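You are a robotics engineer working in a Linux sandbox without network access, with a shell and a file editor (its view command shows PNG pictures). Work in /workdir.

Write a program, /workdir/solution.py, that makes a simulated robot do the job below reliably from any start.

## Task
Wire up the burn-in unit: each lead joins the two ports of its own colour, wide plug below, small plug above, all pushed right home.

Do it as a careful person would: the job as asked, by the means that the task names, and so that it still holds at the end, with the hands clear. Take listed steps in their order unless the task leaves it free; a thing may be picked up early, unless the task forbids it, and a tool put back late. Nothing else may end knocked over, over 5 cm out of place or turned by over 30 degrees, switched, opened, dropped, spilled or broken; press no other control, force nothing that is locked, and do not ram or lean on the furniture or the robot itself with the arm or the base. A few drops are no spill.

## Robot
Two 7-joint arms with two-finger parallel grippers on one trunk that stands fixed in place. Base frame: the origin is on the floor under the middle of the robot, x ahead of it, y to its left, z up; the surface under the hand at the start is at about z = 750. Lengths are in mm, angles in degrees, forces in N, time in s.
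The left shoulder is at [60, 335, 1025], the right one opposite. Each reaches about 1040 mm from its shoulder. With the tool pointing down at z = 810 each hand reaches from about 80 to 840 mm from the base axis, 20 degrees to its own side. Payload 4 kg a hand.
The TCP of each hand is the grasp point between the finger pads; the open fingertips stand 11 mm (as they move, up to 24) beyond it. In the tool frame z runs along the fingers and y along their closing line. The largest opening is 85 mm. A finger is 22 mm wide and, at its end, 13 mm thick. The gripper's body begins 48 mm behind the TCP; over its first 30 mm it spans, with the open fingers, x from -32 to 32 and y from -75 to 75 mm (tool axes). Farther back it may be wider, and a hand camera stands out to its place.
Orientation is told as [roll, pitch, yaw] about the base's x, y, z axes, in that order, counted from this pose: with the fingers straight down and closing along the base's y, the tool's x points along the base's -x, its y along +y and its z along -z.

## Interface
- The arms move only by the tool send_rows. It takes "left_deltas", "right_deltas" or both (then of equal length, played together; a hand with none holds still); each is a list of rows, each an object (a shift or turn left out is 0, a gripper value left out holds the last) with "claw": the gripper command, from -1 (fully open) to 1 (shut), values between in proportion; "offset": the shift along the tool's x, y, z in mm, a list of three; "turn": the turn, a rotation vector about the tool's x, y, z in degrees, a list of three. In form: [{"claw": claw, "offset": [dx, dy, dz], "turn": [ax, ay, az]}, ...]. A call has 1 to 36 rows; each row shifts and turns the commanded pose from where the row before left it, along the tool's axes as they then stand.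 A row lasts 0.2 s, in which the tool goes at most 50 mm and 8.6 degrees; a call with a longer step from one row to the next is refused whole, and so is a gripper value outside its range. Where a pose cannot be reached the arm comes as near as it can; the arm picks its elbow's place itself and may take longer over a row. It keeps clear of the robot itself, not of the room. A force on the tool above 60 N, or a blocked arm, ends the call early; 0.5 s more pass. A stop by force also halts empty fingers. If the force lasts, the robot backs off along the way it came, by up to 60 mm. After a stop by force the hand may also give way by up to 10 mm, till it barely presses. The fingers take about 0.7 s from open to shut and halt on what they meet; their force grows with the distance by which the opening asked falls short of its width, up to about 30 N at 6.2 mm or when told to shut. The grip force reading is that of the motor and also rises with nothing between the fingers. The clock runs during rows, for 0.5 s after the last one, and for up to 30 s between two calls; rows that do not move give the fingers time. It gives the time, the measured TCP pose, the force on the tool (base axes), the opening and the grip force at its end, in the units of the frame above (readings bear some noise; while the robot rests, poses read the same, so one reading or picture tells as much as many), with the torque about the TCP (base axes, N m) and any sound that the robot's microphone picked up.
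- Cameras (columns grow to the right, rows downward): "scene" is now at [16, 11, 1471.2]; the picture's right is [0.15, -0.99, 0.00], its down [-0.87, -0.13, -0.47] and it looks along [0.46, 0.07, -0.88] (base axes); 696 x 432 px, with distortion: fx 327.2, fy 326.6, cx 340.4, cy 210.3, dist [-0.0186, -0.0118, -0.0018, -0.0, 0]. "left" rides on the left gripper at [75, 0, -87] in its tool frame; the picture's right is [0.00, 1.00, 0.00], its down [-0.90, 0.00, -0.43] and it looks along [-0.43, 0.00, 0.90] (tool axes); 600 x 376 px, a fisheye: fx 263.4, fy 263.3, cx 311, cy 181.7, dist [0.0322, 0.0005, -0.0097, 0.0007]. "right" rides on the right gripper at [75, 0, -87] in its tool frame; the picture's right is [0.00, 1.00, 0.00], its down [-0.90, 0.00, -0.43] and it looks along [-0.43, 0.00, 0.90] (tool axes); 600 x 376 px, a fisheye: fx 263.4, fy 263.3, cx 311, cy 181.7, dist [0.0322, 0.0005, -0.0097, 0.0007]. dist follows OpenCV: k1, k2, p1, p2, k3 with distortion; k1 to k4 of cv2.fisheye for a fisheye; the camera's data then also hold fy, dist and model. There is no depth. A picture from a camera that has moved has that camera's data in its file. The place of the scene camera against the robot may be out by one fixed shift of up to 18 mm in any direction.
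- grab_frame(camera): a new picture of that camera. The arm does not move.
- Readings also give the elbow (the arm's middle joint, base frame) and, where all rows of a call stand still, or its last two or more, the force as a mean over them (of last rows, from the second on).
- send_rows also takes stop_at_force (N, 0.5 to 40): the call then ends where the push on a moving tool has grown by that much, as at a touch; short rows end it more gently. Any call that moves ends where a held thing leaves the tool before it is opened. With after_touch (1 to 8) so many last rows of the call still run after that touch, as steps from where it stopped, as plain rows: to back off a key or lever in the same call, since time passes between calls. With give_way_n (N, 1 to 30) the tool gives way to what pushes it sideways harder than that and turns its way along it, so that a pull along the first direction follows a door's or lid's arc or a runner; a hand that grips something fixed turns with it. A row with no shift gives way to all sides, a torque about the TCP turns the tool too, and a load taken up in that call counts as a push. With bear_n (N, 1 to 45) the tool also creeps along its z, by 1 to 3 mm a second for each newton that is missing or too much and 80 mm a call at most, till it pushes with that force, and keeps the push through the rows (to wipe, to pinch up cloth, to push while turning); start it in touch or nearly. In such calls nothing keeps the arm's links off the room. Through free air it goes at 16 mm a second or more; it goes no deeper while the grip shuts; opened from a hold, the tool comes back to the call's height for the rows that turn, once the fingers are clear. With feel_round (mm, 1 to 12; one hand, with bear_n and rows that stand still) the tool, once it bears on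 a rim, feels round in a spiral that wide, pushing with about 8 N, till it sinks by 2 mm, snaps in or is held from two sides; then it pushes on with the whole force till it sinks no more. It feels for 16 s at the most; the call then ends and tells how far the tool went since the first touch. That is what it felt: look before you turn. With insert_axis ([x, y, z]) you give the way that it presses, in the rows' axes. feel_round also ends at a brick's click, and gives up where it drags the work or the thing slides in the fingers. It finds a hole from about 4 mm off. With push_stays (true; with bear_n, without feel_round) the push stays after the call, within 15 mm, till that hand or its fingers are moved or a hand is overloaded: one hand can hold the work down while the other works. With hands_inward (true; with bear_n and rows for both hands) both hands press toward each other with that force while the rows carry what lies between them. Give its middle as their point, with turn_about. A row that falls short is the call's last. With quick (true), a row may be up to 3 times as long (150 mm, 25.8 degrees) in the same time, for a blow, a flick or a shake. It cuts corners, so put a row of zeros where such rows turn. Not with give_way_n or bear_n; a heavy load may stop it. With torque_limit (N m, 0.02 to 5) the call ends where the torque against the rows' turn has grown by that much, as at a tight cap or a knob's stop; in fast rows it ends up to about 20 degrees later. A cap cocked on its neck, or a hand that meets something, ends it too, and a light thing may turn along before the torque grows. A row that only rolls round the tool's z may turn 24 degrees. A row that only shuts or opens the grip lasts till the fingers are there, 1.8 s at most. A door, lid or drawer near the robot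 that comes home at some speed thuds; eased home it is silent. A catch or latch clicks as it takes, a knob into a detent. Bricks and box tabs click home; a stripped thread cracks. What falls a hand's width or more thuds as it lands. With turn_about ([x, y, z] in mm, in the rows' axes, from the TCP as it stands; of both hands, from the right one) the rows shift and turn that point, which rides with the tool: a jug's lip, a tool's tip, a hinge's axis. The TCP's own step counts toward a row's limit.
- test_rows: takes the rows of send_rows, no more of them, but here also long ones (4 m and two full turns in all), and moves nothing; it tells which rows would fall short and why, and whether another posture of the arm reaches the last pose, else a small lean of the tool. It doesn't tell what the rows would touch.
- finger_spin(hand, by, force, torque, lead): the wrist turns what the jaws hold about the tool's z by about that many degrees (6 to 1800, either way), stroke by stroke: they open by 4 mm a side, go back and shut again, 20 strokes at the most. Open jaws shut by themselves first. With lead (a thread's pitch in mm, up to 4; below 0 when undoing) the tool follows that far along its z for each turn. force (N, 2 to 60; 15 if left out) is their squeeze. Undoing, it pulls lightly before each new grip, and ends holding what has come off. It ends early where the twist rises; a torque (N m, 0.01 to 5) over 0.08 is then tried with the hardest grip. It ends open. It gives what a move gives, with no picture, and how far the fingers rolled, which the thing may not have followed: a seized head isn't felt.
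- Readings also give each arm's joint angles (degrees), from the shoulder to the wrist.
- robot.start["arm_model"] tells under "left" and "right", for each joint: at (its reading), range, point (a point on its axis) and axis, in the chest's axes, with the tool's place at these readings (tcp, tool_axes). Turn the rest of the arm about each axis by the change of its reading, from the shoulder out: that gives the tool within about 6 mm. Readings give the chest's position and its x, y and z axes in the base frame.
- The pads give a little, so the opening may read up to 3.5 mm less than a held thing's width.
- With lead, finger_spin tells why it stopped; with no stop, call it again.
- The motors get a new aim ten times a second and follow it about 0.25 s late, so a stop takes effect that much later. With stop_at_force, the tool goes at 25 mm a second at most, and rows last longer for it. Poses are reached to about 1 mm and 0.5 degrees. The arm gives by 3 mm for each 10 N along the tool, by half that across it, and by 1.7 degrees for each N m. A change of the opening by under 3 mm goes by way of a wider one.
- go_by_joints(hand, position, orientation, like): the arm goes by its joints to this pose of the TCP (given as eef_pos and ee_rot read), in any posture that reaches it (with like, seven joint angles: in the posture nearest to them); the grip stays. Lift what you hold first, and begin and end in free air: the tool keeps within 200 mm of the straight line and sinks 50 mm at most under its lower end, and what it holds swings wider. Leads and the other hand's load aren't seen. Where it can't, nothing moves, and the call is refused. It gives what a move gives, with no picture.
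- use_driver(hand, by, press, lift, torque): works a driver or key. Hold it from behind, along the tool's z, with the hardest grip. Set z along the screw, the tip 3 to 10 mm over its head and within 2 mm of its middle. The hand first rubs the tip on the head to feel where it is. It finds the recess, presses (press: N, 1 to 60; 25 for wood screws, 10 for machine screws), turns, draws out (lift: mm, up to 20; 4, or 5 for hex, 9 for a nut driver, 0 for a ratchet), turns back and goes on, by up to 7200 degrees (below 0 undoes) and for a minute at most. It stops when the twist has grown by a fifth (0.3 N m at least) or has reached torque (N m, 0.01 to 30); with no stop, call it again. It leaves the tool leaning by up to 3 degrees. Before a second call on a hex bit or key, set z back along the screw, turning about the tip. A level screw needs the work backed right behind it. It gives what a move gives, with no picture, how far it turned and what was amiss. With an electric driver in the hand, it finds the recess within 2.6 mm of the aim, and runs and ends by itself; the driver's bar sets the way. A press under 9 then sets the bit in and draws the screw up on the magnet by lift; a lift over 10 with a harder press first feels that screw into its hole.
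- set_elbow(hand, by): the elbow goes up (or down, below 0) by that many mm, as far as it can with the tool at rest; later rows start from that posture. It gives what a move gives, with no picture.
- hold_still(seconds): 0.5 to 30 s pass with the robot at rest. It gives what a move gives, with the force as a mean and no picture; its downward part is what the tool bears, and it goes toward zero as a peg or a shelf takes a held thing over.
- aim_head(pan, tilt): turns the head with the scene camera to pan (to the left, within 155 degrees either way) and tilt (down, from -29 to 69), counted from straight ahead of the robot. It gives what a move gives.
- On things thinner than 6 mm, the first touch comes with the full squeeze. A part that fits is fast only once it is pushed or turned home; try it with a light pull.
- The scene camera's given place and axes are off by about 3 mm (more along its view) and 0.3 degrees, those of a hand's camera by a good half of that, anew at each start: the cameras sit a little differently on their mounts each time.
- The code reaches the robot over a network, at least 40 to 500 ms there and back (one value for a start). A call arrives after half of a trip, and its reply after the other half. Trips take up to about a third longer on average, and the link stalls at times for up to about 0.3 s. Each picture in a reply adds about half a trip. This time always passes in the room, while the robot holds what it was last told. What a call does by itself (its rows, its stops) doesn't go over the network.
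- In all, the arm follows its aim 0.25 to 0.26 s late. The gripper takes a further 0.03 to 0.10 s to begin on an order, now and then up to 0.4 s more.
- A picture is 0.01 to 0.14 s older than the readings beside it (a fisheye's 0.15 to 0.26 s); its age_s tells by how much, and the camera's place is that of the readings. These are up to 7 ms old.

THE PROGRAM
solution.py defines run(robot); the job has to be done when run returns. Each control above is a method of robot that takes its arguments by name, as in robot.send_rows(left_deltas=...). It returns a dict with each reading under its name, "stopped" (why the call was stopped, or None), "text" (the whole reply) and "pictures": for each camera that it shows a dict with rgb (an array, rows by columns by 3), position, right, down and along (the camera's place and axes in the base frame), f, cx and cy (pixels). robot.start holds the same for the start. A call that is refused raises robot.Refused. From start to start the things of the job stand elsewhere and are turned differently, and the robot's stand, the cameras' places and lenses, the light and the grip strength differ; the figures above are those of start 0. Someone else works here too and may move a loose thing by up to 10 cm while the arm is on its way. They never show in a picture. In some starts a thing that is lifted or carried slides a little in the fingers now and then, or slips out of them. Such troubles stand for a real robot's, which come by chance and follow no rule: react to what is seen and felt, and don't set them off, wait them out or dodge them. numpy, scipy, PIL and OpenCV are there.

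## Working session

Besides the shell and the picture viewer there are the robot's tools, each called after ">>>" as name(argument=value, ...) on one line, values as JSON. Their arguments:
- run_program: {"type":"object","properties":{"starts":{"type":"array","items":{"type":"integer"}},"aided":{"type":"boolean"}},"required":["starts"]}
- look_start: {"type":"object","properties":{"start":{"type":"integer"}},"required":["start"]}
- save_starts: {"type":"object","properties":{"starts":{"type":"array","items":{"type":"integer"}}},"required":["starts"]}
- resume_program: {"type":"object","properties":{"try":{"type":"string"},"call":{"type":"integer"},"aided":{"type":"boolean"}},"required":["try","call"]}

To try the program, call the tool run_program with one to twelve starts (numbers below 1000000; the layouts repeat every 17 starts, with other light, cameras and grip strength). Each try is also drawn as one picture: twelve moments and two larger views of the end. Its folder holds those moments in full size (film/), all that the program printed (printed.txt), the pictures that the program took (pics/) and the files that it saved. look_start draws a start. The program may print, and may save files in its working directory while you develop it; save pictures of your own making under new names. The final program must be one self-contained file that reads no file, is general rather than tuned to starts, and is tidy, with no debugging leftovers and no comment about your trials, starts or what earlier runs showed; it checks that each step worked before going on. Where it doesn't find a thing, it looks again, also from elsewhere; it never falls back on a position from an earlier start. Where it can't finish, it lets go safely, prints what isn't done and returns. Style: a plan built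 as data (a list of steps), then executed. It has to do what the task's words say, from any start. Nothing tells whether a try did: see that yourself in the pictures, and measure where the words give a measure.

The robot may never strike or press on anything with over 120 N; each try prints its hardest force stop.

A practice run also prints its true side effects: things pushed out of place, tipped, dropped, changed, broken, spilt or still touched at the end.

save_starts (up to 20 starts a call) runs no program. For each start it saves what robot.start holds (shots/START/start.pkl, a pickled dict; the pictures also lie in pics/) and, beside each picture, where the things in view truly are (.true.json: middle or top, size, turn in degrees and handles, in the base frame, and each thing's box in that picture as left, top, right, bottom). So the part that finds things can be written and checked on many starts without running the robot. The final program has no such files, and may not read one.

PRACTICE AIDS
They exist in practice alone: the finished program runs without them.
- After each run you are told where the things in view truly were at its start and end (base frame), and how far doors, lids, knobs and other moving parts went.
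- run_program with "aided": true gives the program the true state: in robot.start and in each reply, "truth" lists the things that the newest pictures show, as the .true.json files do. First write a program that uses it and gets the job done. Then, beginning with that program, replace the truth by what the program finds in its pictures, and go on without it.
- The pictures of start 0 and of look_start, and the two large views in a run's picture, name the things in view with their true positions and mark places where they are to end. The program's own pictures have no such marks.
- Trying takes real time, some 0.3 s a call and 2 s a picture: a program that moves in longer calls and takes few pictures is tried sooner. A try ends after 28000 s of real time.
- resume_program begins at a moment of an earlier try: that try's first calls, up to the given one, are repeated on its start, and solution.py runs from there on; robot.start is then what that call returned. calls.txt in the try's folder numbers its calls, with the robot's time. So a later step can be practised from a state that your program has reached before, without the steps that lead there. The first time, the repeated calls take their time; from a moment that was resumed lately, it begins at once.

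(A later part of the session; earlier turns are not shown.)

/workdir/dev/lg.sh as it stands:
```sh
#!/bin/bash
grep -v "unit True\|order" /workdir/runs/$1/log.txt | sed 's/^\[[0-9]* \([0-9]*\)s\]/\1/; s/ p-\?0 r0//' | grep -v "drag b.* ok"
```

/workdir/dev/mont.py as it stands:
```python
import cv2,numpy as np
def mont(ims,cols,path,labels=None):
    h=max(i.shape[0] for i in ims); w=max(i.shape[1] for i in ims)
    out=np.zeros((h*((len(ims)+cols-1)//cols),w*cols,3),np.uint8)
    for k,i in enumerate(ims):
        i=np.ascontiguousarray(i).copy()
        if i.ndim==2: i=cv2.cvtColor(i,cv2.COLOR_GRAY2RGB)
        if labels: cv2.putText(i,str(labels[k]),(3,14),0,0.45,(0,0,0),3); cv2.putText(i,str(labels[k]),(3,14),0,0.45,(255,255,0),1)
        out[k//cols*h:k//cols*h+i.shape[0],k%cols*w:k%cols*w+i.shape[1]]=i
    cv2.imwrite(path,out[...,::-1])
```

>>> run_program(starts=[57,60,61,62,63,64,65,68,72,73,75,76], aided=true)

```text
start 57: the program ran to its end; ended at 803 s after 383 calls; force stops 0; side effects: none; picture: runs/023_start57/film.png
truly, at the start (base frame, mm): red test lead middle [323.0, 361.0, 752.0]; red wide plug middle [434.0, 342.0, 754.0], turned -110.0 degrees; red small plug middle [421.0, 305.0, 753.0], turned -110.0 degrees; black test lead middle [356.0, 277.0, 752.0]; black wide plug middle [472.0, 287.0, 754.0], turned -116.0 degrees; black small plug middle [454.0, 251.0, 753.0], turned -116.0 degrees; white test lead middle [346.0, 158.0, 752.0]; white wide plug middle [451.0, 202.0, 754.0], turned -77.0 degrees; white small plug middle [460.0, 163.0, 753.0], turned -77.0 degrees; orange test lead middle [375.0, 70.0, 752.0]; orange wide plug middle [481.0, 111.0, 754.0], turned -79.0 degrees; orange small plug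 middle [489.0, 72.0, 753.0], turned -79.0 degrees; yellow test lead middle [382.0, -9.0, 752.0]; yellow wide plug middle [488.0, 14.0, 754.0], turned -77.0 degrees; yellow small plug middle [497.0, -25.0, 753.0], turned -77.0 degrees; purple test lead middle [305.0, -42.0, 753.0]
truly, at the end (base frame, mm): red test lead middle [407.0, 243.0, 766.0]; red wide plug middle [532.0, 215.0, 782.0], turned -90.0 degrees; red small plug middle [344.0, 356.0, 753.0], turned -179.0 degrees; black test lead middle [424.0, 197.0, 758.0]; black wide plug middle [532.0, 145.0, 782.0], turned -90.0 degrees; black small plug middle [283.0, 217.0, 753.0], turned 78.0 degrees; white test lead middle [426.0, 176.0, 759.0]; white wide plug middle [532.0, 285.0, 782.0], turned -90.0 degrees; white small plug middle [468.0, 8.0, 754.0], turned -155.0 degrees; orange test lead middle [375.0, 70.0, 752.0]; orange wide plug middle [481.0, 111.0, 754.0], turned -79.0 degrees; orange small plug middle [489.0, 72.0, 753.0], turned -79.0 degrees; yellow test lead middle [397.0, 1.0, 759.0]; yellow wide plug middle [532.0, 75.0, 782.0], turned -90.0 degrees; yellow small plug middle [388.0, -169.0, 754.0], turned -168.0 degrees; purple test lead middle [305.0, -42.0, 753.0]
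Not done: these plugs are not right home: red wide, red small, orange wide, orange small, yellow wide, yellow small, green wide, green small, blue wide, blue small, purple wide, purple small, white wide, white small, black wide, black small

start 60: the program ran to its end; ended at 743 s after 371 calls; force stops 0; side effects: none; picture: runs/023_start60/film.png
truly, at the start (base frame, mm): red test lead middle [429.0, 264.0, 752.0]; red wide plug middle [539.0, 289.0, 754.0], turned -87.0 degrees; red small plug middle [541.0, 249.0, 753.0], turned -87.0 degrees; black test lead middle [431.0, 187.0, 752.0]; black wide plug middle [542.0, 211.0, 754.0], turned -88.0 degrees; black small plug middle [543.0, 171.0, 753.0], turned -88.0 degrees; white test lead middle [403.0, 121.0, 752.0]; white wide plug middle [513.0, 93.0, 754.0], turned -114.0 degrees; white small plug middle [497.0, 57.0, 753.0], turned -114.0 degrees; orange test lead middle [377.0, -76.0, 753.0]; orange wide plug middle [478.0, -25.0, 754.0], turned -72.0 degrees; orange small plug middle [488.0, -55.0, 754.0], turned -72.0 degrees; yellow test lead middle [437.0, -109.0, 753.0]; yellow wide plug middle [548.0, -93.0, 754.0], turned -91.0 degrees; yellow small plug middle [548.0, -133.0, 753.0], turned -91.0 degrees; purple test lead middle [445.0, -189.0, 752.0]
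truly, at the end (base frame, mm): red test lead middle [470.0, 172.0, 764.0]; red wide plug middle [582.0, 115.0, 782.0], turned -90.0 degrees; red small plug middle [370.0, 275.0, 753.0], turned -150.0 degrees; black test lead middle [447.0, 94.0, 756.0]; black wide plug middle [582.0, 45.0, 782.0], turned -90.0 degrees; black small plug middle [352.0, -7.0, 753.0], turned 163.0 degrees; white test lead middle [493.0, 189.0, 758.0]; white wide plug middle [582.0, 185.0, 782.0], turned -90.0 degrees; white small plug middle [378.0, 154.0, 757.0], turned -34.0 degrees; orange test lead middle [422.0, -83.0, 758.0]; orange wide plug middle [467.0, 17.0, 754.0], turned -40.0 degrees; orange small plug middle [419.0, 16.0, 754.0], turned 16.0 degrees; yellow test lead middle [440.0, -83.0, 762.0]; yellow wide plug middle [583.0, -25.0, 782.0], turned -90.0 degrees; yellow small plug middle [319.0, -39.0, 753.0], turned -146.0 degrees; purple test lead middle [445.0, -189.0, 752.0]
Not done: these plugs are not right home: red wide, red small, orange wide, orange small, yellow wide, yellow small, green wide, green small, blue wide, blue small, purple wide, purple small, white wide, white small, black wide, black small

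start 61: the program ran to its end; ended at 702 s after 318 calls; force stops 0; side effects: none; picture: runs/023_start61/film.png
truly, at the start (base frame, mm): red test lead middle [320.0, 282.0, 752.0]; red wide plug middle [432.0, 296.0, 754.0], turned -93.0 degrees; red small plug middle [430.0, 256.0, 753.0], turned -93.0 degrees; black test lead middle [329.0, 210.0, 752.0]; black wide plug middle [443.0, 204.0, 754.0], turned -103.0 degrees; black small plug middle [434.0, 165.0, 753.0], turned -103.0 degrees; white test lead middle [267.0, 44.0, 752.0]; white wide plug middle [370.0, 91.0, 754.0], turned -76.0 degrees; white small plug middle [380.0, 52.0, 753.0], turned -76.0 degrees; orange test lead middle [339.0, 7.0, 752.0]; orange wide plug middle [440.0, 64.0, 754.0], turned -82.0 degrees; orange small plug middle [446.0, 24.0, 753.0], turned -82.0 degrees; yellow test lead middle [307.0, -105.0, 752.0]; yellow wide plug middle [420.0, -97.0, 754.0], turned -96.0 degrees; yellow small plug middle [416.0, -137.0, 753.0], turned -96.0 degrees; purple test lead middle [290.0, -213.0, 752.0]
truly, at the end (base frame, mm): red test lead middle [340.0, 52.0, 760.0]; red wide plug middle [483.0, 115.0, 782.0], turned -90.0 degrees; red small plug middle [309.0, -111.0, 754.0], turned 170.0 degrees; black test lead middle [333.0, 52.0, 759.0]; black wide plug middle [483.0, 45.0, 782.0], turned -90.0 degrees; black small plug middle [278.0, -84.0, 754.0], turned 172.0 degrees; white test lead middle [369.0, 79.0, 759.0]; white wide plug middle [482.0, 185.0, 782.0], turned -90.0 degrees; white small plug middle [401.0, -92.0, 753.0], turned -161.0 degrees; orange test lead middle [339.0, 7.0, 752.0]; orange wide plug middle [440.0, 64.0, 754.0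], turned -82.0 degrees; orange small plug middle [446.0, 24.0, 753.0], turned -82.0 degrees; yellow test lead middle [355.0, 30.0, 763.0]; yellow wide plug middle [483.0, -25.0, 782.0], turned -90.0 degrees; yellow small plug middle [212.0, 75.0, 753.0], turned -116.0 degrees; purple test lead middle [290.0, -213.0, 752.0]
Not done: these plugs are not right home: red wide, red small, orange wide, orange small, yellow wide, yellow small, green wide, green small, blue wide, blue small, purple wide, purple small, white wide, white small, black wide, black small

start 62: the program ran to its end; ended at 715 s after 387 calls; force stops 0; side effects: none; picture: runs/023_start62/film.png
truly, at the start (base frame, mm): red test lead middle [318.0, 389.0, 752.0]; red wide plug middle [429.0, 409.0, 754.0], turned -90.0 degrees; red small plug middle [429.0, 369.0, 753.0], turned -90.0 degrees; black test lead middle [273.0, 246.0, 754.0]; black wide plug middle [363.0, 316.0, 754.0], turned -63.0 degrees; black small plug middle [382.0, 280.0, 754.0], turned -63.0 degrees; white test lead middle [336.0, 280.0, 752.0]; white wide plug middle [449.0, 294.0, 754.0], turned -92.0 degrees; white small plug middle [446.0, 254.0, 753.0], turned -93.0 degrees; orange test lead middle [305.0, 191.0, 752.0]; orange wide plug middle [415.0, 164.0, 754.0], turned -111.0 degrees; orange small plug middle [398.0, 128.0, 753.0], turned -116.0 degrees; yellow test lead middle [282.0, 79.0, 752.0]; yellow wide plug middle [395.0, 77.0, 754.0], turned -101.0 degrees; yellow small plug middle [388.0, 38.0, 753.0], turned -101.0 degrees; purple test lead middle [303.0, -84.0, 752.0]
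truly, at the end (base frame, mm): red test lead middle [400.0, 308.0, 759.0]; red wide plug middle [483.0, 265.0, 782.0], turned -90.0 degrees; red small plug middle [339.0, 424.0, 753.0], turned -167.0 degrees; black test lead middle [334.0, 161.0, 759.0]; black wide plug middle [482.0, 195.0, 782.0], turned -90.0 degrees; black small plug middle [316.0, 11.0, 753.0], turned -172.0 degrees; white test lead middle [379.0, 231.0, 759.0]; white wide plug middle [483.0, 335.0, 782.0], turned -90.0 degrees; white small plug middle [430.0, 68.0, 754.0], turned -154.0 degrees; orange test lead middle [305.0, 191.0, 752.0]; orange wide plug middle [415.0, 164.0, 754.0], turned -111.0 degrees; orange small plug middle [398.0, 128.0, 753.0], turned -115.0 degrees; yellow test lead middle [332.0, 134.0, 757.0]; yellow wide plug middle [483.0, 125.0, 782.0], turned -90.0 degrees; yellow small plug middle [268.0, 2.0, 753.0], turned 171.0 degrees; purple test lead middle [303.0, -84.0, 752.0]
Not done: these plugs are not right home: red wide, red small, orange wide, orange small, yellow wide, yellow small, green wide, green small, blue wide, blue small, purple wide, purple small, white wide, white small, black wide, black small

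start 63: the program ran to its end; ended at 716 s after 357 calls; force stops 0; side effects: none; picture: runs/023_start63/film.png
truly, at the start (base frame, mm): red test lead middle [300.0, 234.0, 752.0]; red wide plug middle [410.0, 261.0, 754.0], turned -86.0 degrees; red small plug middle [413.0, 221.0, 753.0], turned -86.0 degrees; black test lead middle [379.0, 285.0, 753.0]; black wide plug middle [492.0, 278.0, 754.0], turned -106.0 degrees; black small plug middle [481.0, 240.0, 753.0], turned -106.0 degrees; white test lead middle [313.0, 132.0, 752.0]; white wide plug middle [415.0, 182.0, 754.0], turned -74.0 degrees; white small plug middle [426.0, 144.0, 753.0], turned -74.0 degrees; orange test lead middle [375.0, 53.0, 752.0]; orange wide plug middle [479.0, 98.0, 754.0], turned -77.0 degrees; orange small plug middle [488.0, 59.0, 753.0], turned -77.0 degrees; yellow test lead middle [366.0, -18.0, 752.0]; yellow wide plug middle [477.0, 3.0, 754.0], turned -89.0 degrees; yellow small plug middle [478.0, -37.0, 753.0], turned -89.0 degrees; purple test lead middle [377.0, -134.0, 752.0]
truly, at the end (base frame, mm): red test lead middle [452.0, 215.0, 783.0]; red wide plug middle [315.0, 270.0, 754.0], turned 27.0 degrees; red small plug middle [588.0, 285.0, 842.0], turned -90.0 degrees; black test lead middle [421.0, 235.0, 766.0]; black wide plug middle [533.0, 145.0, 782.0], turned -90.0 degrees; black small plug middle [331.0, 357.0, 753.0], turned -152.0 degrees; white test lead middle [389.0, 227.0, 760.0]; white wide plug middle [533.0, 285.0, 782.0], turned -90.0 degrees; white small plug middle [395.0, 72.0, 757.0], turned -160.0 degrees; orange test lead middle [374.0, 55.0, 752.0]; orange wide plug middle [479.0, 98.0, 754.0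], turned -77.0 degrees; orange small plug middle [488.0, 61.0, 753.0], turned -83.0 degrees; yellow test lead middle [383.0, 72.0, 758.0]; yellow wide plug middle [533.0, 75.0, 782.0], turned -90.0 degrees; yellow small plug middle [337.0, -67.0, 754.0], turned 177.0 degrees; purple test lead middle [377.0, -134.0, 752.0]
Not done: these plugs are not right home: red wide, red small, orange wide, orange small, yellow wide, yellow small, green wide, green small, blue wide, blue small, purple wide, purple small, white wide, white small, black wide, black small

start 64: the program ran to its end; ended at 673 s after 278 calls; force stops 0; side effects: none; picture: runs/023_start64/film.png
truly, at the start (base frame, mm): red test lead middle [309.0, 301.0, 752.0]; red wide plug middle [396.0, 373.0, 754.0], turned -61.0 degrees; red small plug middle [416.0, 338.0, 753.0], turned -61.0 degrees; black test lead middle [285.0, 203.0, 752.0]; black wide plug middle [403.0, 215.0, 754.0], turned -96.0 degrees; black small plug middle [387.0, 166.0, 754.0], turned -89.0 degrees; white test lead middle [367.0, 178.0, 752.0]; white wide plug middle [477.0, 205.0, 754.0], turned -88.0 degrees; white small plug middle [480.0, 163.0, 753.0], turned -85.0 degrees; orange test lead middle [358.0, 65.0, 753.0]; orange wide plug middle [469.0, 88.0, 754.0], turned -84.0 degrees; orange small plug middle [470.0, 49.0, 753.0], turned -90.0 degrees; yellow test lead middle [356.0, 16.0, 753.0]; yellow wide plug middle [467.0, 25.0, 754.0], turned -103.0 degrees; yellow small plug middle [465.0, -25.0, 753.0], turned -95.0 degrees; purple test lead middle [301.0, -27.0, 753.0]
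truly, at the end (base frame, mm): red test lead middle [429.0, 267.0, 761.0]; red wide plug middle [532.0, 215.0, 782.0], turned -90.0 degrees; red small plug middle [315.0, 371.0, 754.0], turned 69.0 degrees; black test lead middle [422.0, 44.0, 760.0]; black wide plug middle [533.0, 145.0, 782.0], turned -90.0 degrees; black small plug middle [464.0, -119.0, 753.0], turned -159.0 degrees; white test lead middle [382.0, 261.0, 757.0]; white wide plug middle [533.0, 285.0, 782.0], turned -90.0 degrees; white small plug middle [324.0, 111.0, 753.0], turned 164.0 degrees; orange test lead middle [360.0, 27.0, 753.0]; orange wide plug middle [470.0, 88.0, 754.0], turned -75.0 degrees; orange small plug middle [457.0, 38.0, 754.0], turned -50.0 degrees; yellow test lead middle [466.0, 125.0, 785.0]; yellow wide plug middle [469.0, -42.0, 755.0], turned 17.0 degrees; yellow small plug middle [588.0, 215.0, 842.0], turned -90.0 degrees; purple test lead middle [329.0, 22.0, 754.0]
Not done: these plugs are not right home: red wide, red small, orange wide, orange small, yellow wide, yellow small, green wide, green small, blue wide, blue small, purple wide, purple small, white wide, white small, black wide, black small

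start 65: the program ran to its end; ended at 754 s after 302 calls; force stops 1, the hardest at 60 N; side effects: none; picture: runs/023_start65/film.png
truly, at the start (base frame, mm): red test lead middle [278.0, 171.0, 752.0]; red wide plug middle [387.0, 201.0, 754.0], turned -85.0 degrees; red small plug middle [391.0, 161.0, 753.0], turned -85.0 degrees; black test lead middle [202.0, -11.0, 750.0]; black wide plug middle [312.0, 18.0, 754.0], turned -85.0 degrees; black small plug middle [315.0, -22.0, 753.0], turned -85.0 degrees; white test lead middle [336.0, 34.0, 753.0]; white wide plug middle [449.0, 36.0, 754.0], turned -101.0 degrees; white small plug middle [441.0, -4.0, 753.0], turned -101.0 degrees; orange test lead middle [319.0, -81.0, 754.0]; orange wide plug middle [426.0, -44.0, 754.0], turned -88.0 degrees; orange small plug middle [432.0, -81.0, 753.0], turned -81.0 degrees; yellow test lead middle [328.0, -111.0, 753.0]; yellow wide plug middle [437.0, -142.0, 754.0], turned -112.0 degrees; yellow small plug middle [419.0, -177.0, 753.0], turned -116.0 degrees; purple test lead middle [293.0, -280.0, 752.0]
truly, at the end (base frame, mm): red test lead middle [365.0, 126.0, 764.0]; red wide plug middle [483.0, 65.0, 782.0], turned -90.0 degrees; red small plug middle [272.0, 233.0, 753.0], turned -157.0 degrees; black test lead middle [334.0, 31.0, 757.0]; black wide plug middle [483.0, -5.0, 782.0], turned -90.0 degrees; black small plug middle [240.0, -79.0, 753.0], turned 161.0 degrees; white test lead middle [376.0, 17.0, 768.0]; white wide plug middle [483.0, 135.0, 782.0], turned 90.0 degrees; white small plug middle [398.0, -157.0, 753.0], turned -174.0 degrees; orange test lead middle [323.0, -65.0, 754.0]; orange wide plug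 middle [259.0, -154.0, 754.0], turned -23.0 degrees; orange small plug middle [271.0, -164.0, 753.0], turned -38.0 degrees; yellow test lead middle [371.0, -51.0, 762.0]; yellow wide plug middle [483.0, -75.0, 782.0], turned -90.0 degrees; yellow small plug middle [315.0, -173.0, 753.0], turned -27.0 degrees; purple test lead middle [293.0, -280.0, 752.0]
Not done: these plugs are not right home: red wide, red small, orange wide, orange small, yellow wide, yellow small, green wide, green small, blue wide, blue small, purple wide, purple small, white wide, white small, black wide, black small

start 68: the program ran to its end; ended at 1028 s after 491 calls; force stops 0; side effects: none; picture: runs/023_start68/film.png
truly, at the start (base frame, mm): red test lead middle [240.0, 340.0, 752.0]; red wide plug middle [352.0, 356.0, 754.0], turned -92.0 degrees; red small plug middle [351.0, 316.0, 753.0], turned -92.0 degrees; black test lead middle [335.0, 345.0, 754.0]; black wide plug middle [447.0, 325.0, 754.0], turned -113.0 degrees; black small plug middle [431.0, 289.0, 753.0], turned -113.0 degrees; white test lead middle [331.0, 196.0, 752.0]; white wide plug middle [435.0, 229.0, 754.0], turned -75.0 degrees; white small plug middle [446.0, 190.0, 753.0], turned -75.0 degrees; orange test lead middle [284.0, 146.0, 752.0]; orange wide plug middle [395.0, 168.0, 754.0], turned -89.0 degrees; orange small plug middle [396.0, 128.0, 753.0], turned -89.0 degrees; yellow test lead middle [296.0, 58.0, 752.0]; yellow wide plug middle [404.0, 94.0, 754.0], turned -82.0 degrees; yellow small plug middle [410.0, 54.0, 753.0], turned -82.0 degrees; purple test lead middle [256.0, -46.0, 752.0]
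truly, at the end (base frame, mm): red test lead middle [323.0, 211.0, 759.0]; red wide plug middle [482.0, 265.0, 782.0], turned -90.0 degrees; red small plug middle [248.0, 56.0, 754.0], turned 160.0 degrees; black test lead middle [443.0, 284.0, 759.0]; black wide plug middle [482.0, 195.0, 782.0], turned -89.0 degrees; black small plug middle [431.0, 418.0, 753.0], turned 175.0 degrees; white test lead middle [373.0, 233.0, 759.0]; white wide plug middle [482.0, 335.0, 782.0], turned -90.0 degrees; white small plug middle [417.0, 67.0, 754.0], turned -149.0 degrees; orange test lead middle [284.0, 146.0, 752.0]; orange wide plug middle [395.0, 168.0, 754.0], turned -89.0 degrees; orange small plug middle [396.0, 128.0, 753.0], turned -89.0 degrees; yellow test lead middle [369.0, 29.0, 759.0]; yellow wide plug middle [482.0, 125.0, 782.0], turned -90.0 degrees; yellow small plug middle [411.0, -133.0, 754.0], turned -155.0 degrees; purple test lead middle [256.0, -46.0, 752.0]
Not done: these plugs are not right home: red wide, red small, orange wide, orange small, yellow wide, yellow small, green wide, green small, blue wide, blue small, purple wide, purple small, white wide, white small, black wide, black small

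start 72: the program ran to its end; ended at 755 s after 297 calls; force stops 0; side effects: none; picture: runs/023_start72/film.png
truly, at the start (base frame, mm): red test lead middle [455.0, 218.0, 752.0]; red wide plug middle [559.0, 263.0, 754.0], turned -77.0 degrees; red small plug middle [568.0, 224.0, 753.0], turned -77.0 degrees; black test lead middle [401.0, 92.0, 752.0]; black wide plug middle [497.0, 153.0, 754.0], turned -68.0 degrees; black small plug middle [512.0, 116.0, 753.0], turned -68.0 degrees; white test lead middle [479.0, 112.0, 755.0]; white wide plug middle [590.0, 99.0, 754.0], turned -107.0 degrees; white small plug middle [579.0, 60.0, 753.0], turned -107.0 degrees; orange test lead middle [436.0, -56.0, 753.0]; orange wide plug middle [535.0, 5.0, 754.0], turned -66.0 degrees; orange small plug middle [543.0, -31.0, 753.0], turned -69.0 degrees; yellow test lead middle [463.0, -111.0, 753.0]; yellow wide plug middle [575.0, -96.0, 754.0], turned -89.0 degrees; yellow small plug middle [575.0, -136.0, 753.0], turned -92.0 degrees; purple test lead middle [431.0, -221.0, 752.0]
truly, at the end (base frame, mm): red test lead middle [519.0, 161.0, 763.0]; red wide plug middle [633.0, 115.0, 782.0], turned -90.0 degrees; red small plug middle [429.0, 270.0, 753.0], turned -155.0 degrees; black test lead middle [472.0, 42.0, 757.0]; black wide plug middle [633.0, 45.0, 782.0], turned -90.0 degrees; black small plug middle [393.0, -92.0, 753.0], turned 166.0 degrees; white test lead middle [494.0, 110.0, 757.0]; white wide plug middle [633.0, 185.0, 782.0], turned -90.0 degrees; white small plug middle [476.0, -61.0, 753.0], turned 175.0 degrees; orange test lead middle [502.0, -114.0, 752.0]; orange wide plug middle [542.0, -4.0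, 754.0], turned -26.0 degrees; orange small plug middle [564.0, -27.0, 753.0], turned -21.0 degrees; yellow test lead middle [488.0, -9.0, 757.0]; yellow wide plug middle [633.0, -25.0, 782.0], turned -90.0 degrees; yellow small plug middle [431.0, -138.0, 753.0], turned 169.0 degrees; purple test lead middle [431.0, -221.0, 752.0]
Not done: these plugs are not right home: red wide, red small, orange wide, orange small, yellow wide, yellow small, green wide, green small, blue wide, blue small, purple wide, purple small, white wide, white small, black wide, black small

start 73: the program ran to its end; ended at 795 s after 391 calls; force stops 0; side effects: none; picture: runs/023_start73/film.png
truly, at the start (base frame, mm): red test lead middle [392.0, 367.0, 752.0]; red wide plug middle [505.0, 373.0, 754.0], turned -97.0 degrees; red small plug middle [500.0, 333.0, 753.0], turned -97.0 degrees; black test lead middle [334.0, 287.0, 752.0]; black wide plug middle [447.0, 281.0, 754.0], turned -103.0 degrees; black small plug middle [438.0, 242.0, 753.0], turned -103.0 degrees; white test lead middle [326.0, 170.0, 753.0]; white wide plug middle [423.0, 219.0, 754.0], turned 125.0 degrees; white small plug middle [436.0, 158.0, 755.0], turned 79.0 degrees; orange test lead middle [379.0, 125.0, 752.0]; orange wide plug middle [491.0, 144.0, 754.0], turned -90.0 degrees; orange small plug middle [489.0, 104.0, 753.0], turned -90.0 degrees; yellow test lead middle [367.0, -21.0, 754.0]; yellow wide plug middle [476.0, 9.0, 754.0], turned -90.0 degrees; yellow small plug middle [480.0, -33.0, 754.0], turned -83.0 degrees; purple test lead middle [397.0, -25.0, 753.0]
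truly, at the end (base frame, mm): red test lead middle [422.0, 275.0, 762.0]; red wide plug middle [532.0, 215.0, 782.0], turned -90.0 degrees; red small plug middle [323.0, 378.0, 753.0], turned -151.0 degrees; black test lead middle [407.0, 164.0, 766.0]; black wide plug middle [532.0, 145.0, 782.0], turned -90.0 degrees; black small plug middle [353.0, 284.0, 755.0], turned 29.0 degrees; white test lead middle [446.0, 177.0, 771.0]; white wide plug middle [532.0, 285.0, 782.0], turned 90.0 degrees; white small plug middle [489.0, 29.0, 759.0], turned 6.0 degrees; orange test lead middle [379.0, 125.0, 752.0]; orange wide plug middle [491.0, 144.0, 754.0], turned -88.0 degrees; orange small plug middle [489.0, 104.0, 753.0], turned -90.0 degrees; yellow test lead middle [381.0, 82.0, 758.0]; yellow wide plug middle [533.0, 75.0, 782.0], turned -90.0 degrees; yellow small plug middle [332.0, -50.0, 753.0], turned -179.0 degrees; purple test lead middle [408.0, -5.0, 752.0]
Not done: these plugs are not right home: red wide, red small, orange wide, orange small, yellow wide, yellow small, green wide, green small, blue wide, blue small, purple wide, purple small, white wide, white small, black wide, black small

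start 75: the program ran to its end; ended at 618 s after 270 calls; force stops 0; side effects: none; picture: runs/023_start75/film.png
truly, at the start (base frame, mm): red test lead middle [259.0, 408.0, 752.0]; red wide plug middle [362.0, 362.0, 754.0], turned -124.0 degrees; red small plug middle [340.0, 329.0, 753.0], turned -124.0 degrees; black test lead middle [288.0, 206.0, 753.0]; black wide plug middle [381.0, 275.0, 754.0], turned -62.0 degrees; black small plug middle [394.0, 237.0, 753.0], turned -63.0 degrees; white test lead middle [247.0, 138.0, 752.0]; white wide plug middle [355.0, 158.0, 754.0], turned -94.0 degrees; white small plug middle [361.0, 119.0, 753.0], turned -91.0 degrees; orange test lead middle [337.0, 142.0, 754.0]; orange wide plug middle [448.0, 143.0, 754.0], turned -100.0 degrees; orange small plug middle [441.0, 103.0, 753.0], turned -100.0 degrees; yellow test lead middle [303.0, 43.0, 752.0]; yellow wide plug middle [410.0, 5.0, 754.0], turned -119.0 degrees; yellow small plug middle [391.0, -30.0, 753.0], turned -119.0 degrees; purple test lead middle [280.0, -146.0, 753.0]
truly, at the end (base frame, mm): red test lead middle [372.0, 122.0, 758.0]; red wide plug middle [482.0, 215.0, 782.0], turned -90.0 degrees; red small plug middle [417.0, -36.0, 753.0], turned -160.0 degrees; black test lead middle [353.0, 184.0, 759.0]; black wide plug middle [482.0, 145.0, 782.0], turned -90.0 degrees; black small plug middle [232.0, 127.0, 754.0], turned 144.0 degrees; white test lead middle [342.0, 192.0, 758.0]; white wide plug middle [482.0, 285.0, 782.0], turned -90.0 degrees; white small plug middle [326.0, 17.0, 753.0], turned -168.0 degrees; orange test lead middle [344.0, 171.0, 752.0]; orange wide plug middle [449.0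, 143.0, 754.0], turned -103.0 degrees; orange small plug middle [437.0, 105.0, 753.0], turned -121.0 degrees; yellow test lead middle [330.0, 84.0, 757.0]; yellow wide plug middle [482.0, 75.0, 782.0], turned -90.0 degrees; yellow small plug middle [269.0, -47.0, 753.0], turned 174.0 degrees; purple test lead middle [280.0, -146.0, 753.0]
Not done: these plugs are not right home: red wide, red small, orange wide, orange small, yellow wide, yellow small, green wide, green small, blue wide, blue small, purple wide, purple small, white wide, white small, black wide, black small

start 76: the program ran to its end; ended at 902 s after 464 calls; force stops 0; side effects: none; picture: runs/023_start76/film.png
truly, at the start (base frame, mm): red test lead middle [325.0, 275.0, 753.0]; red wide plug middle [427.0, 334.0, 754.0], turned -66.0 degrees; red small plug middle [431.0, 294.0, 753.0], turned -68.0 degrees; black test lead middle [294.0, 235.0, 753.0]; black wide plug middle [406.0, 236.0, 754.0], turned -96.0 degrees; black small plug middle [403.0, 198.0, 753.0], turned -99.0 degrees; white test lead middle [296.0, 57.0, 753.0]; white wide plug middle [382.0, 127.0, 754.0], turned -61.0 degrees; white small plug middle [404.0, 97.0, 753.0], turned -63.0 degrees; orange test lead middle [320.0, 19.0, 752.0]; orange wide plug middle [427.0, 49.0, 754.0], turned -80.0 degrees; orange small plug middle [434.0, 11.0, 753.0], turned -84.0 degrees; yellow test lead middle [307.0, -83.0, 752.0]; yellow wide plug middle [402.0, -34.0, 754.0], turned -60.0 degrees; yellow small plug middle [422.0, -68.0, 753.0], turned -60.0 degrees; purple test lead middle [264.0, -136.0, 752.0]
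truly, at the end (base frame, mm): red test lead middle [387.0, 196.0, 762.0]; red wide plug middle [482.0, 165.0, 782.0], turned -90.0 degrees; red small plug middle [333.0, 309.0, 753.0], turned -175.0 degrees; black test lead middle [357.0, 93.0, 762.0]; black wide plug middle [483.0, 95.0, 782.0], turned -90.0 degrees; black small plug middle [234.0, 172.0, 753.0], turned -133.0 degrees; white test lead middle [372.0, 124.0, 760.0]; white wide plug middle [483.0, 235.0, 782.0], turned -90.0 degrees; white small plug middle [411.0, -44.0, 754.0], turned -150.0 degrees; orange test lead middle [320.0, 19.0, 752.0]; orange wide plug middle [428.0, 48.0, 754.0], turned -83.0 degrees; orange small plug middle [434.0, 11.0, 753.0], turned -84.0 degrees; yellow test lead middle [359.0, -54.0, 760.0]; yellow wide plug middle [483.0, 25.0, 782.0], turned -90.0 degrees; yellow small plug middle [395.0, -212.0, 754.0], turned -145.0 degrees; purple test lead middle [265.0, -136.0, 752.0]
Not done: these plugs are not right home: red wide, red small, orange wide, orange small, yellow wide, yellow small, green wide, green small, blue wide, blue small, purple wide, purple small, white wide, white small, black wide, black small
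```

```bash
cd /workdir; grep -h "LAID" runs/023_*/log.txt | sed 's/^\[[^]]*\] *//' | awk '{print $3,$5,$6}' | sort | tr '\n' ';'; echo; for d in runs/023_*; do grep "TIP " $d/log.txt | sed "s/^\[[^]]*\] */${d: -2} /"; done; grep -h "60 N\|above" runs/023_start65/log.txt; dev/lg.sh 023_start65 | cut -c1-170 | grep -B3 -A3 "! " | head -40
```

```text
-50.0 t84 z-1.0-9.0;-50.0 t84 z-1.0-9.0;-50.0 t85 z-1.0-9.0;-50.0 t88 z0.0-8.0;-50.0 t89 z0.0-7.0;-50.0 t89 z0.0-7.0;-50.0 t90 z0.0-14.0;-50.0 t90 z0.0-7.0;-50.0 t90 z0.0-7.0;-50.0 t90 z0.0-7.0;-50.0 t90 z0.0-7.0;-50.0 t90 z0.0-7.0;-50.0 t90 z0.0-7.0;-50.0 t90 z0.0-7.0;-50.0 t90 z0.0-7.0;-50.0 t90 z0.0-7.0;-50.0 t90 z0.0-7.0;-50.0 t90 z0.0-7.0;-50.0 t90 z0.0-7.0;-50.0 t95 z0.0-12.0;-70.0 t83 z-1.0-9.0;-70.0 t86 z0.0-8.0;-70.0 t87 z0.0-8.0;-70.0 t88 z0.0-15.0;-70.0 t89 z0.0-7.0;-70.0 t89 z0.0-7.0;-70.0 t90 z0.0-7.0;-70.0 t90 z0.0-7.0;-70.0 t90 z0.0-7.0;-70.0 t90 z0.0-7.0;-70.0 t90 z0.0-7.0;-70.0 t90 z0.0-7.0;-70.0 t90 z0.0-7.0;-70.0 t90 z0.0-7.0;-70.0 t90 z0.0-7.0;-70.0 t90 z0.0-7.0;-70.0 t90 z0.0-7.0;-90.0 t83 z-1.0-9.0;-90.0 t87 z0.0-8.0;-90.0 t89 z0.0-7.0;-90.0 t90 z0.0-7.0;-90.0 t90 z0.0-7.0;-90.0 t90 z0.0-7.0;-90.0 t90 z0.0-7.0;-90.0 t90 z0.0-7.0;-90.0 t90 z0.0-7.0;
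57 TIP 40 w12.4 fit r0 | (-247,214) t89 z0.0-7.0 | held (-249,214) t90 z10.0-24.0 | after (-267,211) t90 z0.0-7.0
57 TIP 25 w12.7 fit r3 | (-86,-37) t83 z-1.0-9.0 | held (-84,-36) t84 z5.0-19.0 | after (-82,-36) t83 z-1.0-9.0
57 TIP 25 w12.5 fit r1 | (-82,-36) t83 z-1.0-9.0 | held (-81,-35) t84 z5.0-20.0 | after (-78,-34) t83 z-1.0-9.0
57 TIP 25 w12.5 fit r2 | (-78,-34) t83 z-1.0-9.0 | held (-78,-34) t84 z5.0-19.0 | after (-76,-33) t83 z-1.0-9.0
57 TIP 25 w12.2 fit r2 | (-76,-33) t83 z-1.0-9.0 | held (-74,-33) t83 z5.0-19.0 | after (-72,-32) t83 z-1.0-9.0
60 TIP 58 w12.3 fit r-6 | (-237,78) t90 z0.0-7.0 | held (-236,77) t90 z14.0-28.0 | after (-228,72) t89 z0.0-7.0
60 TIP -25 w13.8 fit r-14 | (-207,207) t95 z0.0-12.0 | held (-205,207) t95 z8.0-23.0 | after (-208,209) t97 z0.0-14.0
60 TIP -25 w13.9 fit r-17 | (-208,209) t97 z0.0-14.0 | held (-209,210) t97 z6.0-22.0 | after (-211,212) t95 z0.0-13.0
60 TIP 25 w13.8 fit r-14 | (-211,212) t95 z0.0-13.0 | held unreachable | after (-211,213) t97 z0.0-14.0
60 TIP 25 w12.8 fit r-16 | (-211,213) t97 z0.0-14.0 | held unreachable | after (-211,214) t97 z0.0-14.0
60 TIP 40 w12.3 fit r5 | (-215,339) t90 z0.0-7.0 | held (-215,338) t90 z12.0-25.0 | after (-219,335) t90 z0.0-7.0
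61 TIP -40 w12.3 fit r0 | (-209,201) t90 z0.0-7.0 | held (-210,201) t90 z11.0-24.0 | after (-209,202) t90 z0.0-7.0
61 TIP 58 w12.5 fit r0 | (-237,-67) t90 z0.0-7.0 | held unreachable | after (-237,-67) t89 z0.0-7.0
61 TIP 40 w12.5 fit r0 | (-90,-32) t90 z0.0-7.0 | held unreachable | after (-89,-32) t90 z0.0-7.0
61 TIP 40 w12.5 fit r0 | (-180,-51) t89 z0.0-7.0 | held unreachable | after (-181,-51) t89 z0.0-7.0
62 TIP -40 w12.4 fit r0 | (-218,-86) t90 z0.0-7.0 | held (-218,-87) t90 z11.0-24.0 | after (-222,-87) t90 z0.0-7.0
62 TIP 40 w12.4 fit r0 | (-180,-80) t90 z0.0-7.0 | held (-179,-80) t90 z11.0-24.0 | after (-174,-79) t90 z0.0-7.0
62 TIP 58 w12.3 fit r0 | (-83,-32) t88 z0.0-8.0 | held (-80,-32) t90 z15.0-29.0 | after (-72,-27) t85 z-1.0-9.0
62 TIP 25 w12.6 fit r5 | (-72,-27) t85 z-1.0-9.0 | held (-70,-27) t86 z5.0-19.0 | after (-67,-25) t85 z-1.0-9.0
62 TIP 25 w12.4 fit r2 | (-67,-25) t85 z-1.0-9.0 | held (-66,-25) t85 z4.0-18.0 | after (-63,-23) t85 z-1.0-9.0
62 TIP 25 w12.4 fit r-0 | (-63,-23) t85 z-1.0-9.0 | held (-62,-23) t86 z5.0-18.0 | after (-60,-21) t84 z-1.0-9.0
62 TIP -40 w12.5 fit r0 | (-152,333) t90 z0.0-7.0 | held unreachable | after (-151,334) t90 z0.0-7.0
63 TIP 58 w12.5 fit r0 | (-212,-104) t89 z0.0-7.0 | held (-210,-104) t90 z15.0-29.0 | after (-202,-107) t89 z0.0-7.0
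63 TIP 58 w12.4 fit r6 | (-194,335) t86 z0.0-8.0 | held (-195,335) t88 z15.0-30.0 | after (-202,328) t84 z-1.0-9.0
63 TIP 25 w12.5 fit r6 | (-202,328) t84 z-1.0-9.0 | held (-202,328) t85 z5.0-18.0 | after (-205,327) t85 z-1.0-9.0
63 TIP 25 w12.2 fit r0 | (-205,327) t85 z-1.0-9.0 | held (-204,328) t85 z8.0-22.0 | after (-207,327) t85 z-1.0-8.0
63 TIP 58 w12.6 fit r0 | (-141,-23) t87 z0.0-8.0 | held (-139,-23) t88 z15.0-30.0 | after (-131,-21) t87 z0.0-8.0
64 TIP 58 w12.5 fit r0 | (-77,-160) t90 z0.0-7.0 | held unreachable | after (-76,-160) t90 z0.0-7.0
64 TIP -40 w6.5 fit r-74 | (-217,78) t90 z0.0-14.0 | held (-217,78) t90 z12.0-26.0 | after (-216,70) t90 z0.0-7.0
68 TIP 25 w12.2 fit r1 | (-94,-229) t85 z-1.0-9.0 | held (-92,-228) t85 z6.0-19.0 | after (-89,-227) t85 z-1.0-9.0
68 TIP 25 w12.3 fit r1 | (-89,-227) t85 z-1.0-9.0 | held (-88,-227) t85 z5.0-19.0 | after (-86,-225) t85 z-1.0-9.0
68 TIP 25 w12.1 fit r0 | (-86,-225) t85 z-1.0-9.0 | held (-85,-225) t86 z5.0-19.0 | after (-83,-224) t85 z-1.0-9.0
68 TIP 25 w12.6 fit r0 | (-83,-224) t85 z-1.0-9.0 | held (-82,-224) t85 z5.0-19.0 | after (-79,-223) t85 z-1.0-9.0
68 TIP 25 w12.2 fit r2 | (-90,-34) t83 z-1.0-9.0 | held (-89,-33) t84 z6.0-20.0 | after (-85,-31) t84 z-1.0-9.0
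68 TIP 25 w12.3 fit r2 | (-85,-31) t84 z-1.0-9.0 | held (-84,-31) t84 z6.0-20.0 | after (-80,-28) t83 z-1.0-9.0
68 TIP 25 w12.4 fit r3 | (-80,-28) t83 z-1.0-9.0 | held (-79,-27) t83 z5.0-19.0 | after (-77,-26) t82 z-1.0-10.0
68 TIP 25 w12.3 fit r1 | (-77,-26) t82 z-1.0-10.0 | held (-75,-25) t83 z5.0-20.0 | after (-73,-23) t81 z-1.0-10.0
68 TIP -58 w12.4 fit r0 | (-236,-36) t89 z0.0-7.0 | held (-237,-36) t89 z15.0-29.0 | after (-242,-34) t88 z0.0-8.0
72 TIP 58 w12.4 fit r0 | (-211,-77) t90 z0.0-7.0 | held unreachable | after (-209,-78) t90 z0.0-7.0
72 TIP 40 w12.5 fit r0 | (-172,-2) t90 z0.0-7.0 | held (-170,-2) t90 z11.0-24.0 | after (-164,-1) t90 z0.0-7.0
73 TIP 58 w12.5 fit r0 | (-215,267) t90 z0.0-7.0 | held (-215,268) t90 z14.0-29.0 | after (-223,263) t90 z0.0-7.0
73 TIP 58 w7.0 fit r-4 | (-92,-20) t88 z0.0-15.0 | held (-90,-21) t90 z17.0-29.0 | after (-83,-19) t75 z-2.0-17.0
73 TIP 58 w6.7 fit r-87 | (-83,-19) t75 z-2.0-17.0 | held (-81,-19) t82 z15.0-31.0 | after (-71,-17) t77 z-1.0-18.0
73 TIP 58 w6.9 fit r16 | (-71,-17) t77 z-1.0-18.0 | held (-70,-17) t85 z17.0-31.0 | after (-61,-14) t79 z-1.0-18.0
73 TIP 58 w6.8 fit r4 | (-61,-14) t79 z-1.0-18.0 | held (-62,-15) t82 z17.0-33.0 | after (-52,-11) t77 z-1.0-18.0
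73 TIP 58 w12.3 fit r5 | (-201,346) t90 z0.0-7.0 | held (-202,345) t90 z15.0-29.0 | after (-218,338) t90 z0.0-7.0
75 TIP -58 w12.3 fit r0 | (-214,-86) t90 z0.0-7.0 | held (-214,-86) t90 z15.0-30.0 | after (-221,-87) t90 z0.0-7.0
75 TIP 58 w12.3 fit r0 | (-81,-79) t90 z0.0-7.0 | held (-81,-79) t90 z15.0-29.0 | after (-73,-76) t90 z0.0-7.0
76 TIP 25 w12.4 fit r-1 | (-104,-207) t84 z-1.0-9.0 | held unreachable | after (-104,-207) t84 z-1.0-9.0
76 TIP 25 w12.5 fit r-1 | (-104,-207) t84 z-1.0-9.0 | held unreachable | after (-102,-206) t84 z-1.0-9.0
76 TIP 25 w12.7 fit r-0 | (-102,-206) t84 z-1.0-9.0 | held unreachable | after (-101,-205) t84 z-1.0-9.0
76 TIP 25 w12.4 fit r1 | (-101,-205) t84 z-1.0-9.0 | held (-99,-204) t85 z5.0-19.0 | after (-96,-202) t84 z-1.0-9.0
76 TIP -58 w12.3 fit r0 | (-214,188) t90 z0.0-7.0 | held (-214,190) t90 z15.0-29.0 | after (-211,193) t90 z0.0-7.0
76 TIP 25 w12.8 fit r3 | (-91,-42) t84 z-1.0-9.0 | held (-91,-42) t85 z4.0-18.0 | after (-88,-40) t83 z-1.0-9.0
76 TIP 25 w12.4 fit r2 | (-88,-40) t83 z-1.0-9.0 | held (-87,-40) t83 z5.0-20.0 | after (-84,-38) t82 z-1.0-10.0
76 TIP 25 w13.0 fit r2 | (-84,-38) t82 z-1.0-10.0 | held (-84,-38) t82 z5.0-20.0 | after (-82,-36) t81 z-1.0-10.0
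76 TIP 25 w12.6 fit r1 | (-82,-36) t81 z-1.0-10.0 | held (-80,-36) t83 z5.0-20.0 | after (-79,-35) t81 z-1.0-10.0
76 TIP -40 w12.2 fit r5 | (-155,319) t90 z0.0-7.0 | held unreachable | after (-156,319) t90 z0.0-7.0
[144 287s]     ! l []  the force on the tool passed its limit at 60 N (the reading (-186,126,28) (0,1,4)
134 ex1 yel w (-58,-30,4) y-22 | r lay b4 c0.0 >(-225,-75) h60 C0.5 ok w16.1
172    LAID twist -90.0 (-174,-64) t90 z0.0-7.0
236     ! l []  the force on the tool changed by as much as was asked (hand (-194,221,160) (2,1,-0)
238 ex2 bla w (-183,127,4) y6 sc0.48 | l lay b4 sl-18 c1.1 >(-225,75) h60 C1.8 FAIL w-1.0
287     ! l []  the force on the tool passed its limit at 60 N (the reading (-186,126,28) (0,1,4)
287 ex4 bla w (-183,127,4) y6 sc0.43 | l lay b4 z4 c0.2 >(-225,75) h60 C0.9 ok w16.5
351     ! l []    (-11,105,56) (-0,1,-0)
351     push (12.9,0.1,0.1)  w 12.8 (-0,1,-0) 
357     PUSH FAILED w 16.2
370     ! l []    (-187,128,32) (-0,0,1)
427 ex5 bla w (-186,126,4) y4 sc0.48 | l lay b9 z4 c0.5 >(-240,45) h70 C1.3 ok w16.4
495    LAID twist -70.0 (-250,31) t90 z0.0-7.0
561 ex7 whi w (-216,201,4) y163 p8 r-2 | l lay b4 z2 c0.3 >(-75,-45) h100 C0.5 ok w16.0
```

```bash
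cd /workdir; awk '$1>=138 && $1<=160' runs/023_start65/moves.txt | cut -c1-200; cat dev/show.py | head -30
```

```text
139 277 l (303.3,16.9,885.2) ypr (6.2,0.0,0.1) miss (-0.3,0.1,0.2) F (0.1,0.0,0.1) w 23.3  
140 282 l (301.6,15.8,787.9) ypr (6.2,0.1,0.1) miss (-2.0,-1.0,-1.8) F (0.0,-0.3,0.4) w 23.3  
141 283 l (303.1,17.0,789.2) ypr (6.2,0.0,0.1) miss (-0.5,0.2,-0.5) F (0.2,-0.4,-0.8) w 23.3  
142 285 l (303.0,15.7,777.3) ypr (6.7,0.0,0.1) miss (-0.6,-1.1,-0.4) F (-0.6,0.1,0.3) w 22.8  
143 286 l (304.0,16.8,777.3) ypr (6.7,0.0,0.1) miss (0.4,0.0,-0.4) F (-0.2,-0.5,0.2) w 23.3  
144 287 l (304.3,17.0,777.9) ypr (6.7,0.0,0.2) miss (0.5,0.2,0.4) F (0.4,0.8,3.9) w 16.5 stopped in row 1 (left hand): the force on the tool passed i 
145 295 l (297.2,15.8,946.2) ypr (6.7,-0.1,0.2) miss - F (-0.6,0.5,-0.1) w 16.5  
146 303 l (300.3,15.7,1127.1) ypr (6.7,0.0,0.2) miss - F (-0.3,-0.6,-0.5) w 16.5  
147 311 l (299.9,-47.9,1134.1) ypr (-2.7,-0.1,0.0) miss - F (-0.1,0.0,0.3) w 16.5  
148 319 l (355.0,83.6,1026.3) ypr (25.4,0.2,0.2) miss - F (-0.3,-0.1,0.6) w 16.5  
149 327 l (411.1,215.2,919.4) ypr (54.0,0.0,0.3) miss - F (0.3,-0.6,0.5) w 16.5  
150 329 l (423.4,244.8,895.4) ypr (60.4,-0.2,0.2) miss (-3.8,0.9,4.4) F (-0.6,0.9,-0.4) w 16.5  
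151 337 l (442.7,68.0,894.5) ypr (17.9,0.0,0.2) miss - F (0.7,-0.5,0.0) w 16.5  
152 341 l (451.1,-4.3,894.1) ypr (0.1,0.0,0.3) miss (-0.8,0.7,0.2) F (-0.4,-0.2,0.1) w 16.5  
153 346 l (458.7,-4.6,805.3) ypr (0.2,0.2,-0.2) miss (-1.2,0.5,-0.6) F (0.0,0.5,0.1) w 16.5  
154 346 l (459.7,-4.6,805.7) ypr (0.2,0.1,-0.2) miss (-0.2,0.5,-0.2) F (0.7,0.6,-0.5) w 16.5  
155 351 l (478.8,-5.1,806.0) ypr (-0.2,0.3,0.0) miss (-21.1,0.1,0.1) F (-0.5,0.6,-0.5) w 12.8 stopped in row 18 (left hand): the force on the tool changed 
156 353 l (459.9,-5.1,806.5) ypr (-0.2,-0.2,0.0) miss (1.1,-0.1,0.5) F (-0.1,-0.4,0.2) w 16.2  
157 357 l (459.3,-6.1,895.3) ypr (-0.2,-0.2,0.0) miss (-0.6,-1.0,1.4) F (0.2,0.2,0.9) w 16.2  
158 364 l (304.1,18.5,869.4) ypr (6.6,-0.4,0.3) miss (-0.2,1.5,-0.6) F (-0.1,0.5,-0.8) w 16.2  
159 370 l (303.2,18.5,782.2) ypr (6.6,-0.3,0.3) miss (-1.0,0.8,5.6) F (-0.1,0.1,1.1) w 16.2 stopped in row 24 (left hand): the force on the tool changed 
160 371 l (303.2,18.5,782.2) ypr (6.6,-0.3,0.3) miss (0.0,0.0,0.0) F (-0.2,-0.1,0.2) w 22.8  
"""show.py RUN n n n ... : first close view of each examine, unit at the top, with the fitted plugs"""
import sys,pickle; sys.path.insert(0,'dev')
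exec(''.join(open(f'dev/{f}.py').read() for f in ('p1_head','p2_cal','p3_plug','p3_cable','p4_grip')))
from mont import *
def load(run,n):
    d=pickle.load(open(f'runs/{run}/ex{int(n):02d}.pkl','rb'))
    d['V']=[View(p,f) for p,f in d['views']]; d['U']=Unit(*d['unit']); d['P']=[Plug(**p) for p in d['plugs']]
    return d
if __name__=='__main__':
    ims=[];labs=[];run=None
    for a in sys.argv[1:]:
        if '_' in a: run=a; continue
        k=0
        if '.' in a: a,k=a.split('.'); k=int(k)
        d=load(run,a); v=d['V'][k]; im=v.rgb.copy()
        for p in d['P']: cv2.circle(im,tuple(v.project(p.point([16,0,0])).astype(int)),2,(255,0,255),-1)
        c=int(np.clip(v.project(d['point'])[0],160,440))
        ims.append(cv2.resize(im[:240,c-160:c+160][::-1,::-1],None,fx=1.25,fy=1.25,interpolation=cv2.INTER_CUBIC)); labs.append(f"{run[4:]} {a} {d['colour']}")
    mont(ims,min(3,len(ims)),'v/a.png',labs)
```

```bash
cd /workdir; head -5 runs/022_start60/calls.txt; grep -n "ex7 \|T twist" runs/022_start60/log.txt | cut -c1-90 | head -3; for r in 022_start68 022_start64 022_start75 023_start73 023_start60 022_start72 022_start65; do echo $r; grep "T twist\|LAID" runs/$r/log.txt | sed -E 's/ \| hang.*end/ end/' | cut -c1-100; done; sed -n 165,180p runs/022_start60/calls.txt | cut -c1-150
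```

```text
1 12.2 s go_by_joints
2 24.1 s go_by_joints
3 25.2 s aim_head
4 26.4 s hold_still
5 26.6 s grab_frame
9:[223 401s]       T twist -25 | hang:(-89,306) a-65 t9 z43-72 | 0.2:(-105,318) a-75 t1 z0
10:[231 409s] ex7 yel s (-115,296,9) y75 p7 r83 NO MOVE 0 1.7
11:[253 455s] ex7 yel s (-115,296,9) y75 p7 r83 | l STRETCH b-8 sl18 z4 c0.5 >(-90,345) h1
022_start68
[240 436s]       T twist -45 end:(-149,-208) a1 t85 z-1-14
[444 884s]       T twist -45 end:(-66,314) a168 t90 z0-7
[520 1062s]       T twist -25 end:(-95,-194) a-171 t90 z0-7
[602 1256s]       T twist -45 end:(-129,-29) a-167 t86 z0-8
[682 1442s]       T twist -25 end:(-107,-55) a-179 t88 z0-8
[755 1616s]       T twist -45 end:(-226,215) a-173 t90 z0-7
022_start64
[193 387s]       T twist -45 end:(-103,-213) a177 t90 z0-14
[463 1028s]       T twist 45 end:(-39,-176) a-161 t90 z0-7
[630 1402s]       T twist -25 end:(-78,84) a-140 t61 z-3-17
022_start75
[249 411s]       T twist -45 end:(-51,306) a173 t90 z0-7
[365 645s]       T twist 25 end:(-74,-161) a-168 t90 z0-7
[434 764s]       T twist -25 | end:(-174,102) a-132 t90 z0-7
[494 885s]       T twist 25 end:(-115,264) a175 t91 z0-9
[550 1010s]       T twist -25 end:(-220,-31) a-151 t87 z0-8
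[636 1203s]       T twist -45 end:(-224,-23) a-169 t90 z0-7
[717 1389s]       T twist 25 end:(-107,-176) a166 t90 z0-8
[779 1516s]       T twist -45 end:(-120,-263) a-142 t77 z-2-19
[876 1695s]       T twist -45 end:(-176,223) a-136 t59 z-3-23
023_start73
[73 151s]    LAID twist -50.0 (-208,-90) t90 z0.0-7.0
[116 260s]    LAID twist -50.0 (-215,267) t90 z0.0-7.0
[193 424s]    LAID twist -70.0 (-92,-20) t88 z0.0-15.0
[363 757s]    LAID twist -50.0 (-201,346) t90 z0.0-7.0
023_start60
[78 173s]    LAID twist -70.0 (-271,21) t90 z0.0-7.0
[125 298s]    LAID twist -90.0 (-237,78) t90 z0.0-7.0
[198 460s]    LAID twist -50.0 (-207,207) t95 z0.0-12.0
[342 704s]    LAID twist -50.0 (-215,339) t90 z0.0-7.0
022_start72
[278 532s]       T twist -45 end:(-60,298) a173 t90 z0-7
[378 759s]       T twist 25 end:(-87,214) a175 t90 z0-8
[436 907s]       T twist -25 end:(-115,-198) a12 t90 z0-12
[562 1200s]       T twist -45 end:(-326,148) a176 t14 z-111--81
[650 1407s]       T twist -45 end:(-263,60) a174 t90 z0-7
[733 1619s]       T twist 45 end:(-250,299) a8 t90 z0-7
[817 1818s]       T twist 45 end:(-62,-299) a-173 t90 z0-7
022_start65
[272 504s]       T twist -25 end:(-66,-224) a-173 t90 z0-8
[473 935s]       T twist -25 end:(-11,288) a152 t89 z0-14
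[522 1028s]       T twist -25 end:(-97,-186) a22 t77 z-2-13
[579 1136s]       T twist -25 end:(-41,291) a131 t88 z0-15
[704 1436s]       T twist 25 end:(-105,316) a-5 t90 z0-7
[785 1615s]       T twist -25 end:(-236,1) a177 t90 z0-7
[870 1821s]       T twist 25 end:(-206,2) a-169 t90 z0-7
165 288.0 s send_rows
166 292.1 s go_by_joints
167 297.3 s go_by_joints
168 298.5 s send_rows
169 298.7 s grab_frame
170 301.1 s send_rows
171 301.3 s grab_frame
172 305.0 s send_rows
173 305.2 s grab_frame
174 307.1 s send_rows
175 307.3 s grab_frame
176 310.6 s go_by_joints
177 314.8 s go_by_joints
178 316.6 s send_rows
179 316.7 s grab_frame
180 318.7 s send_rows
```

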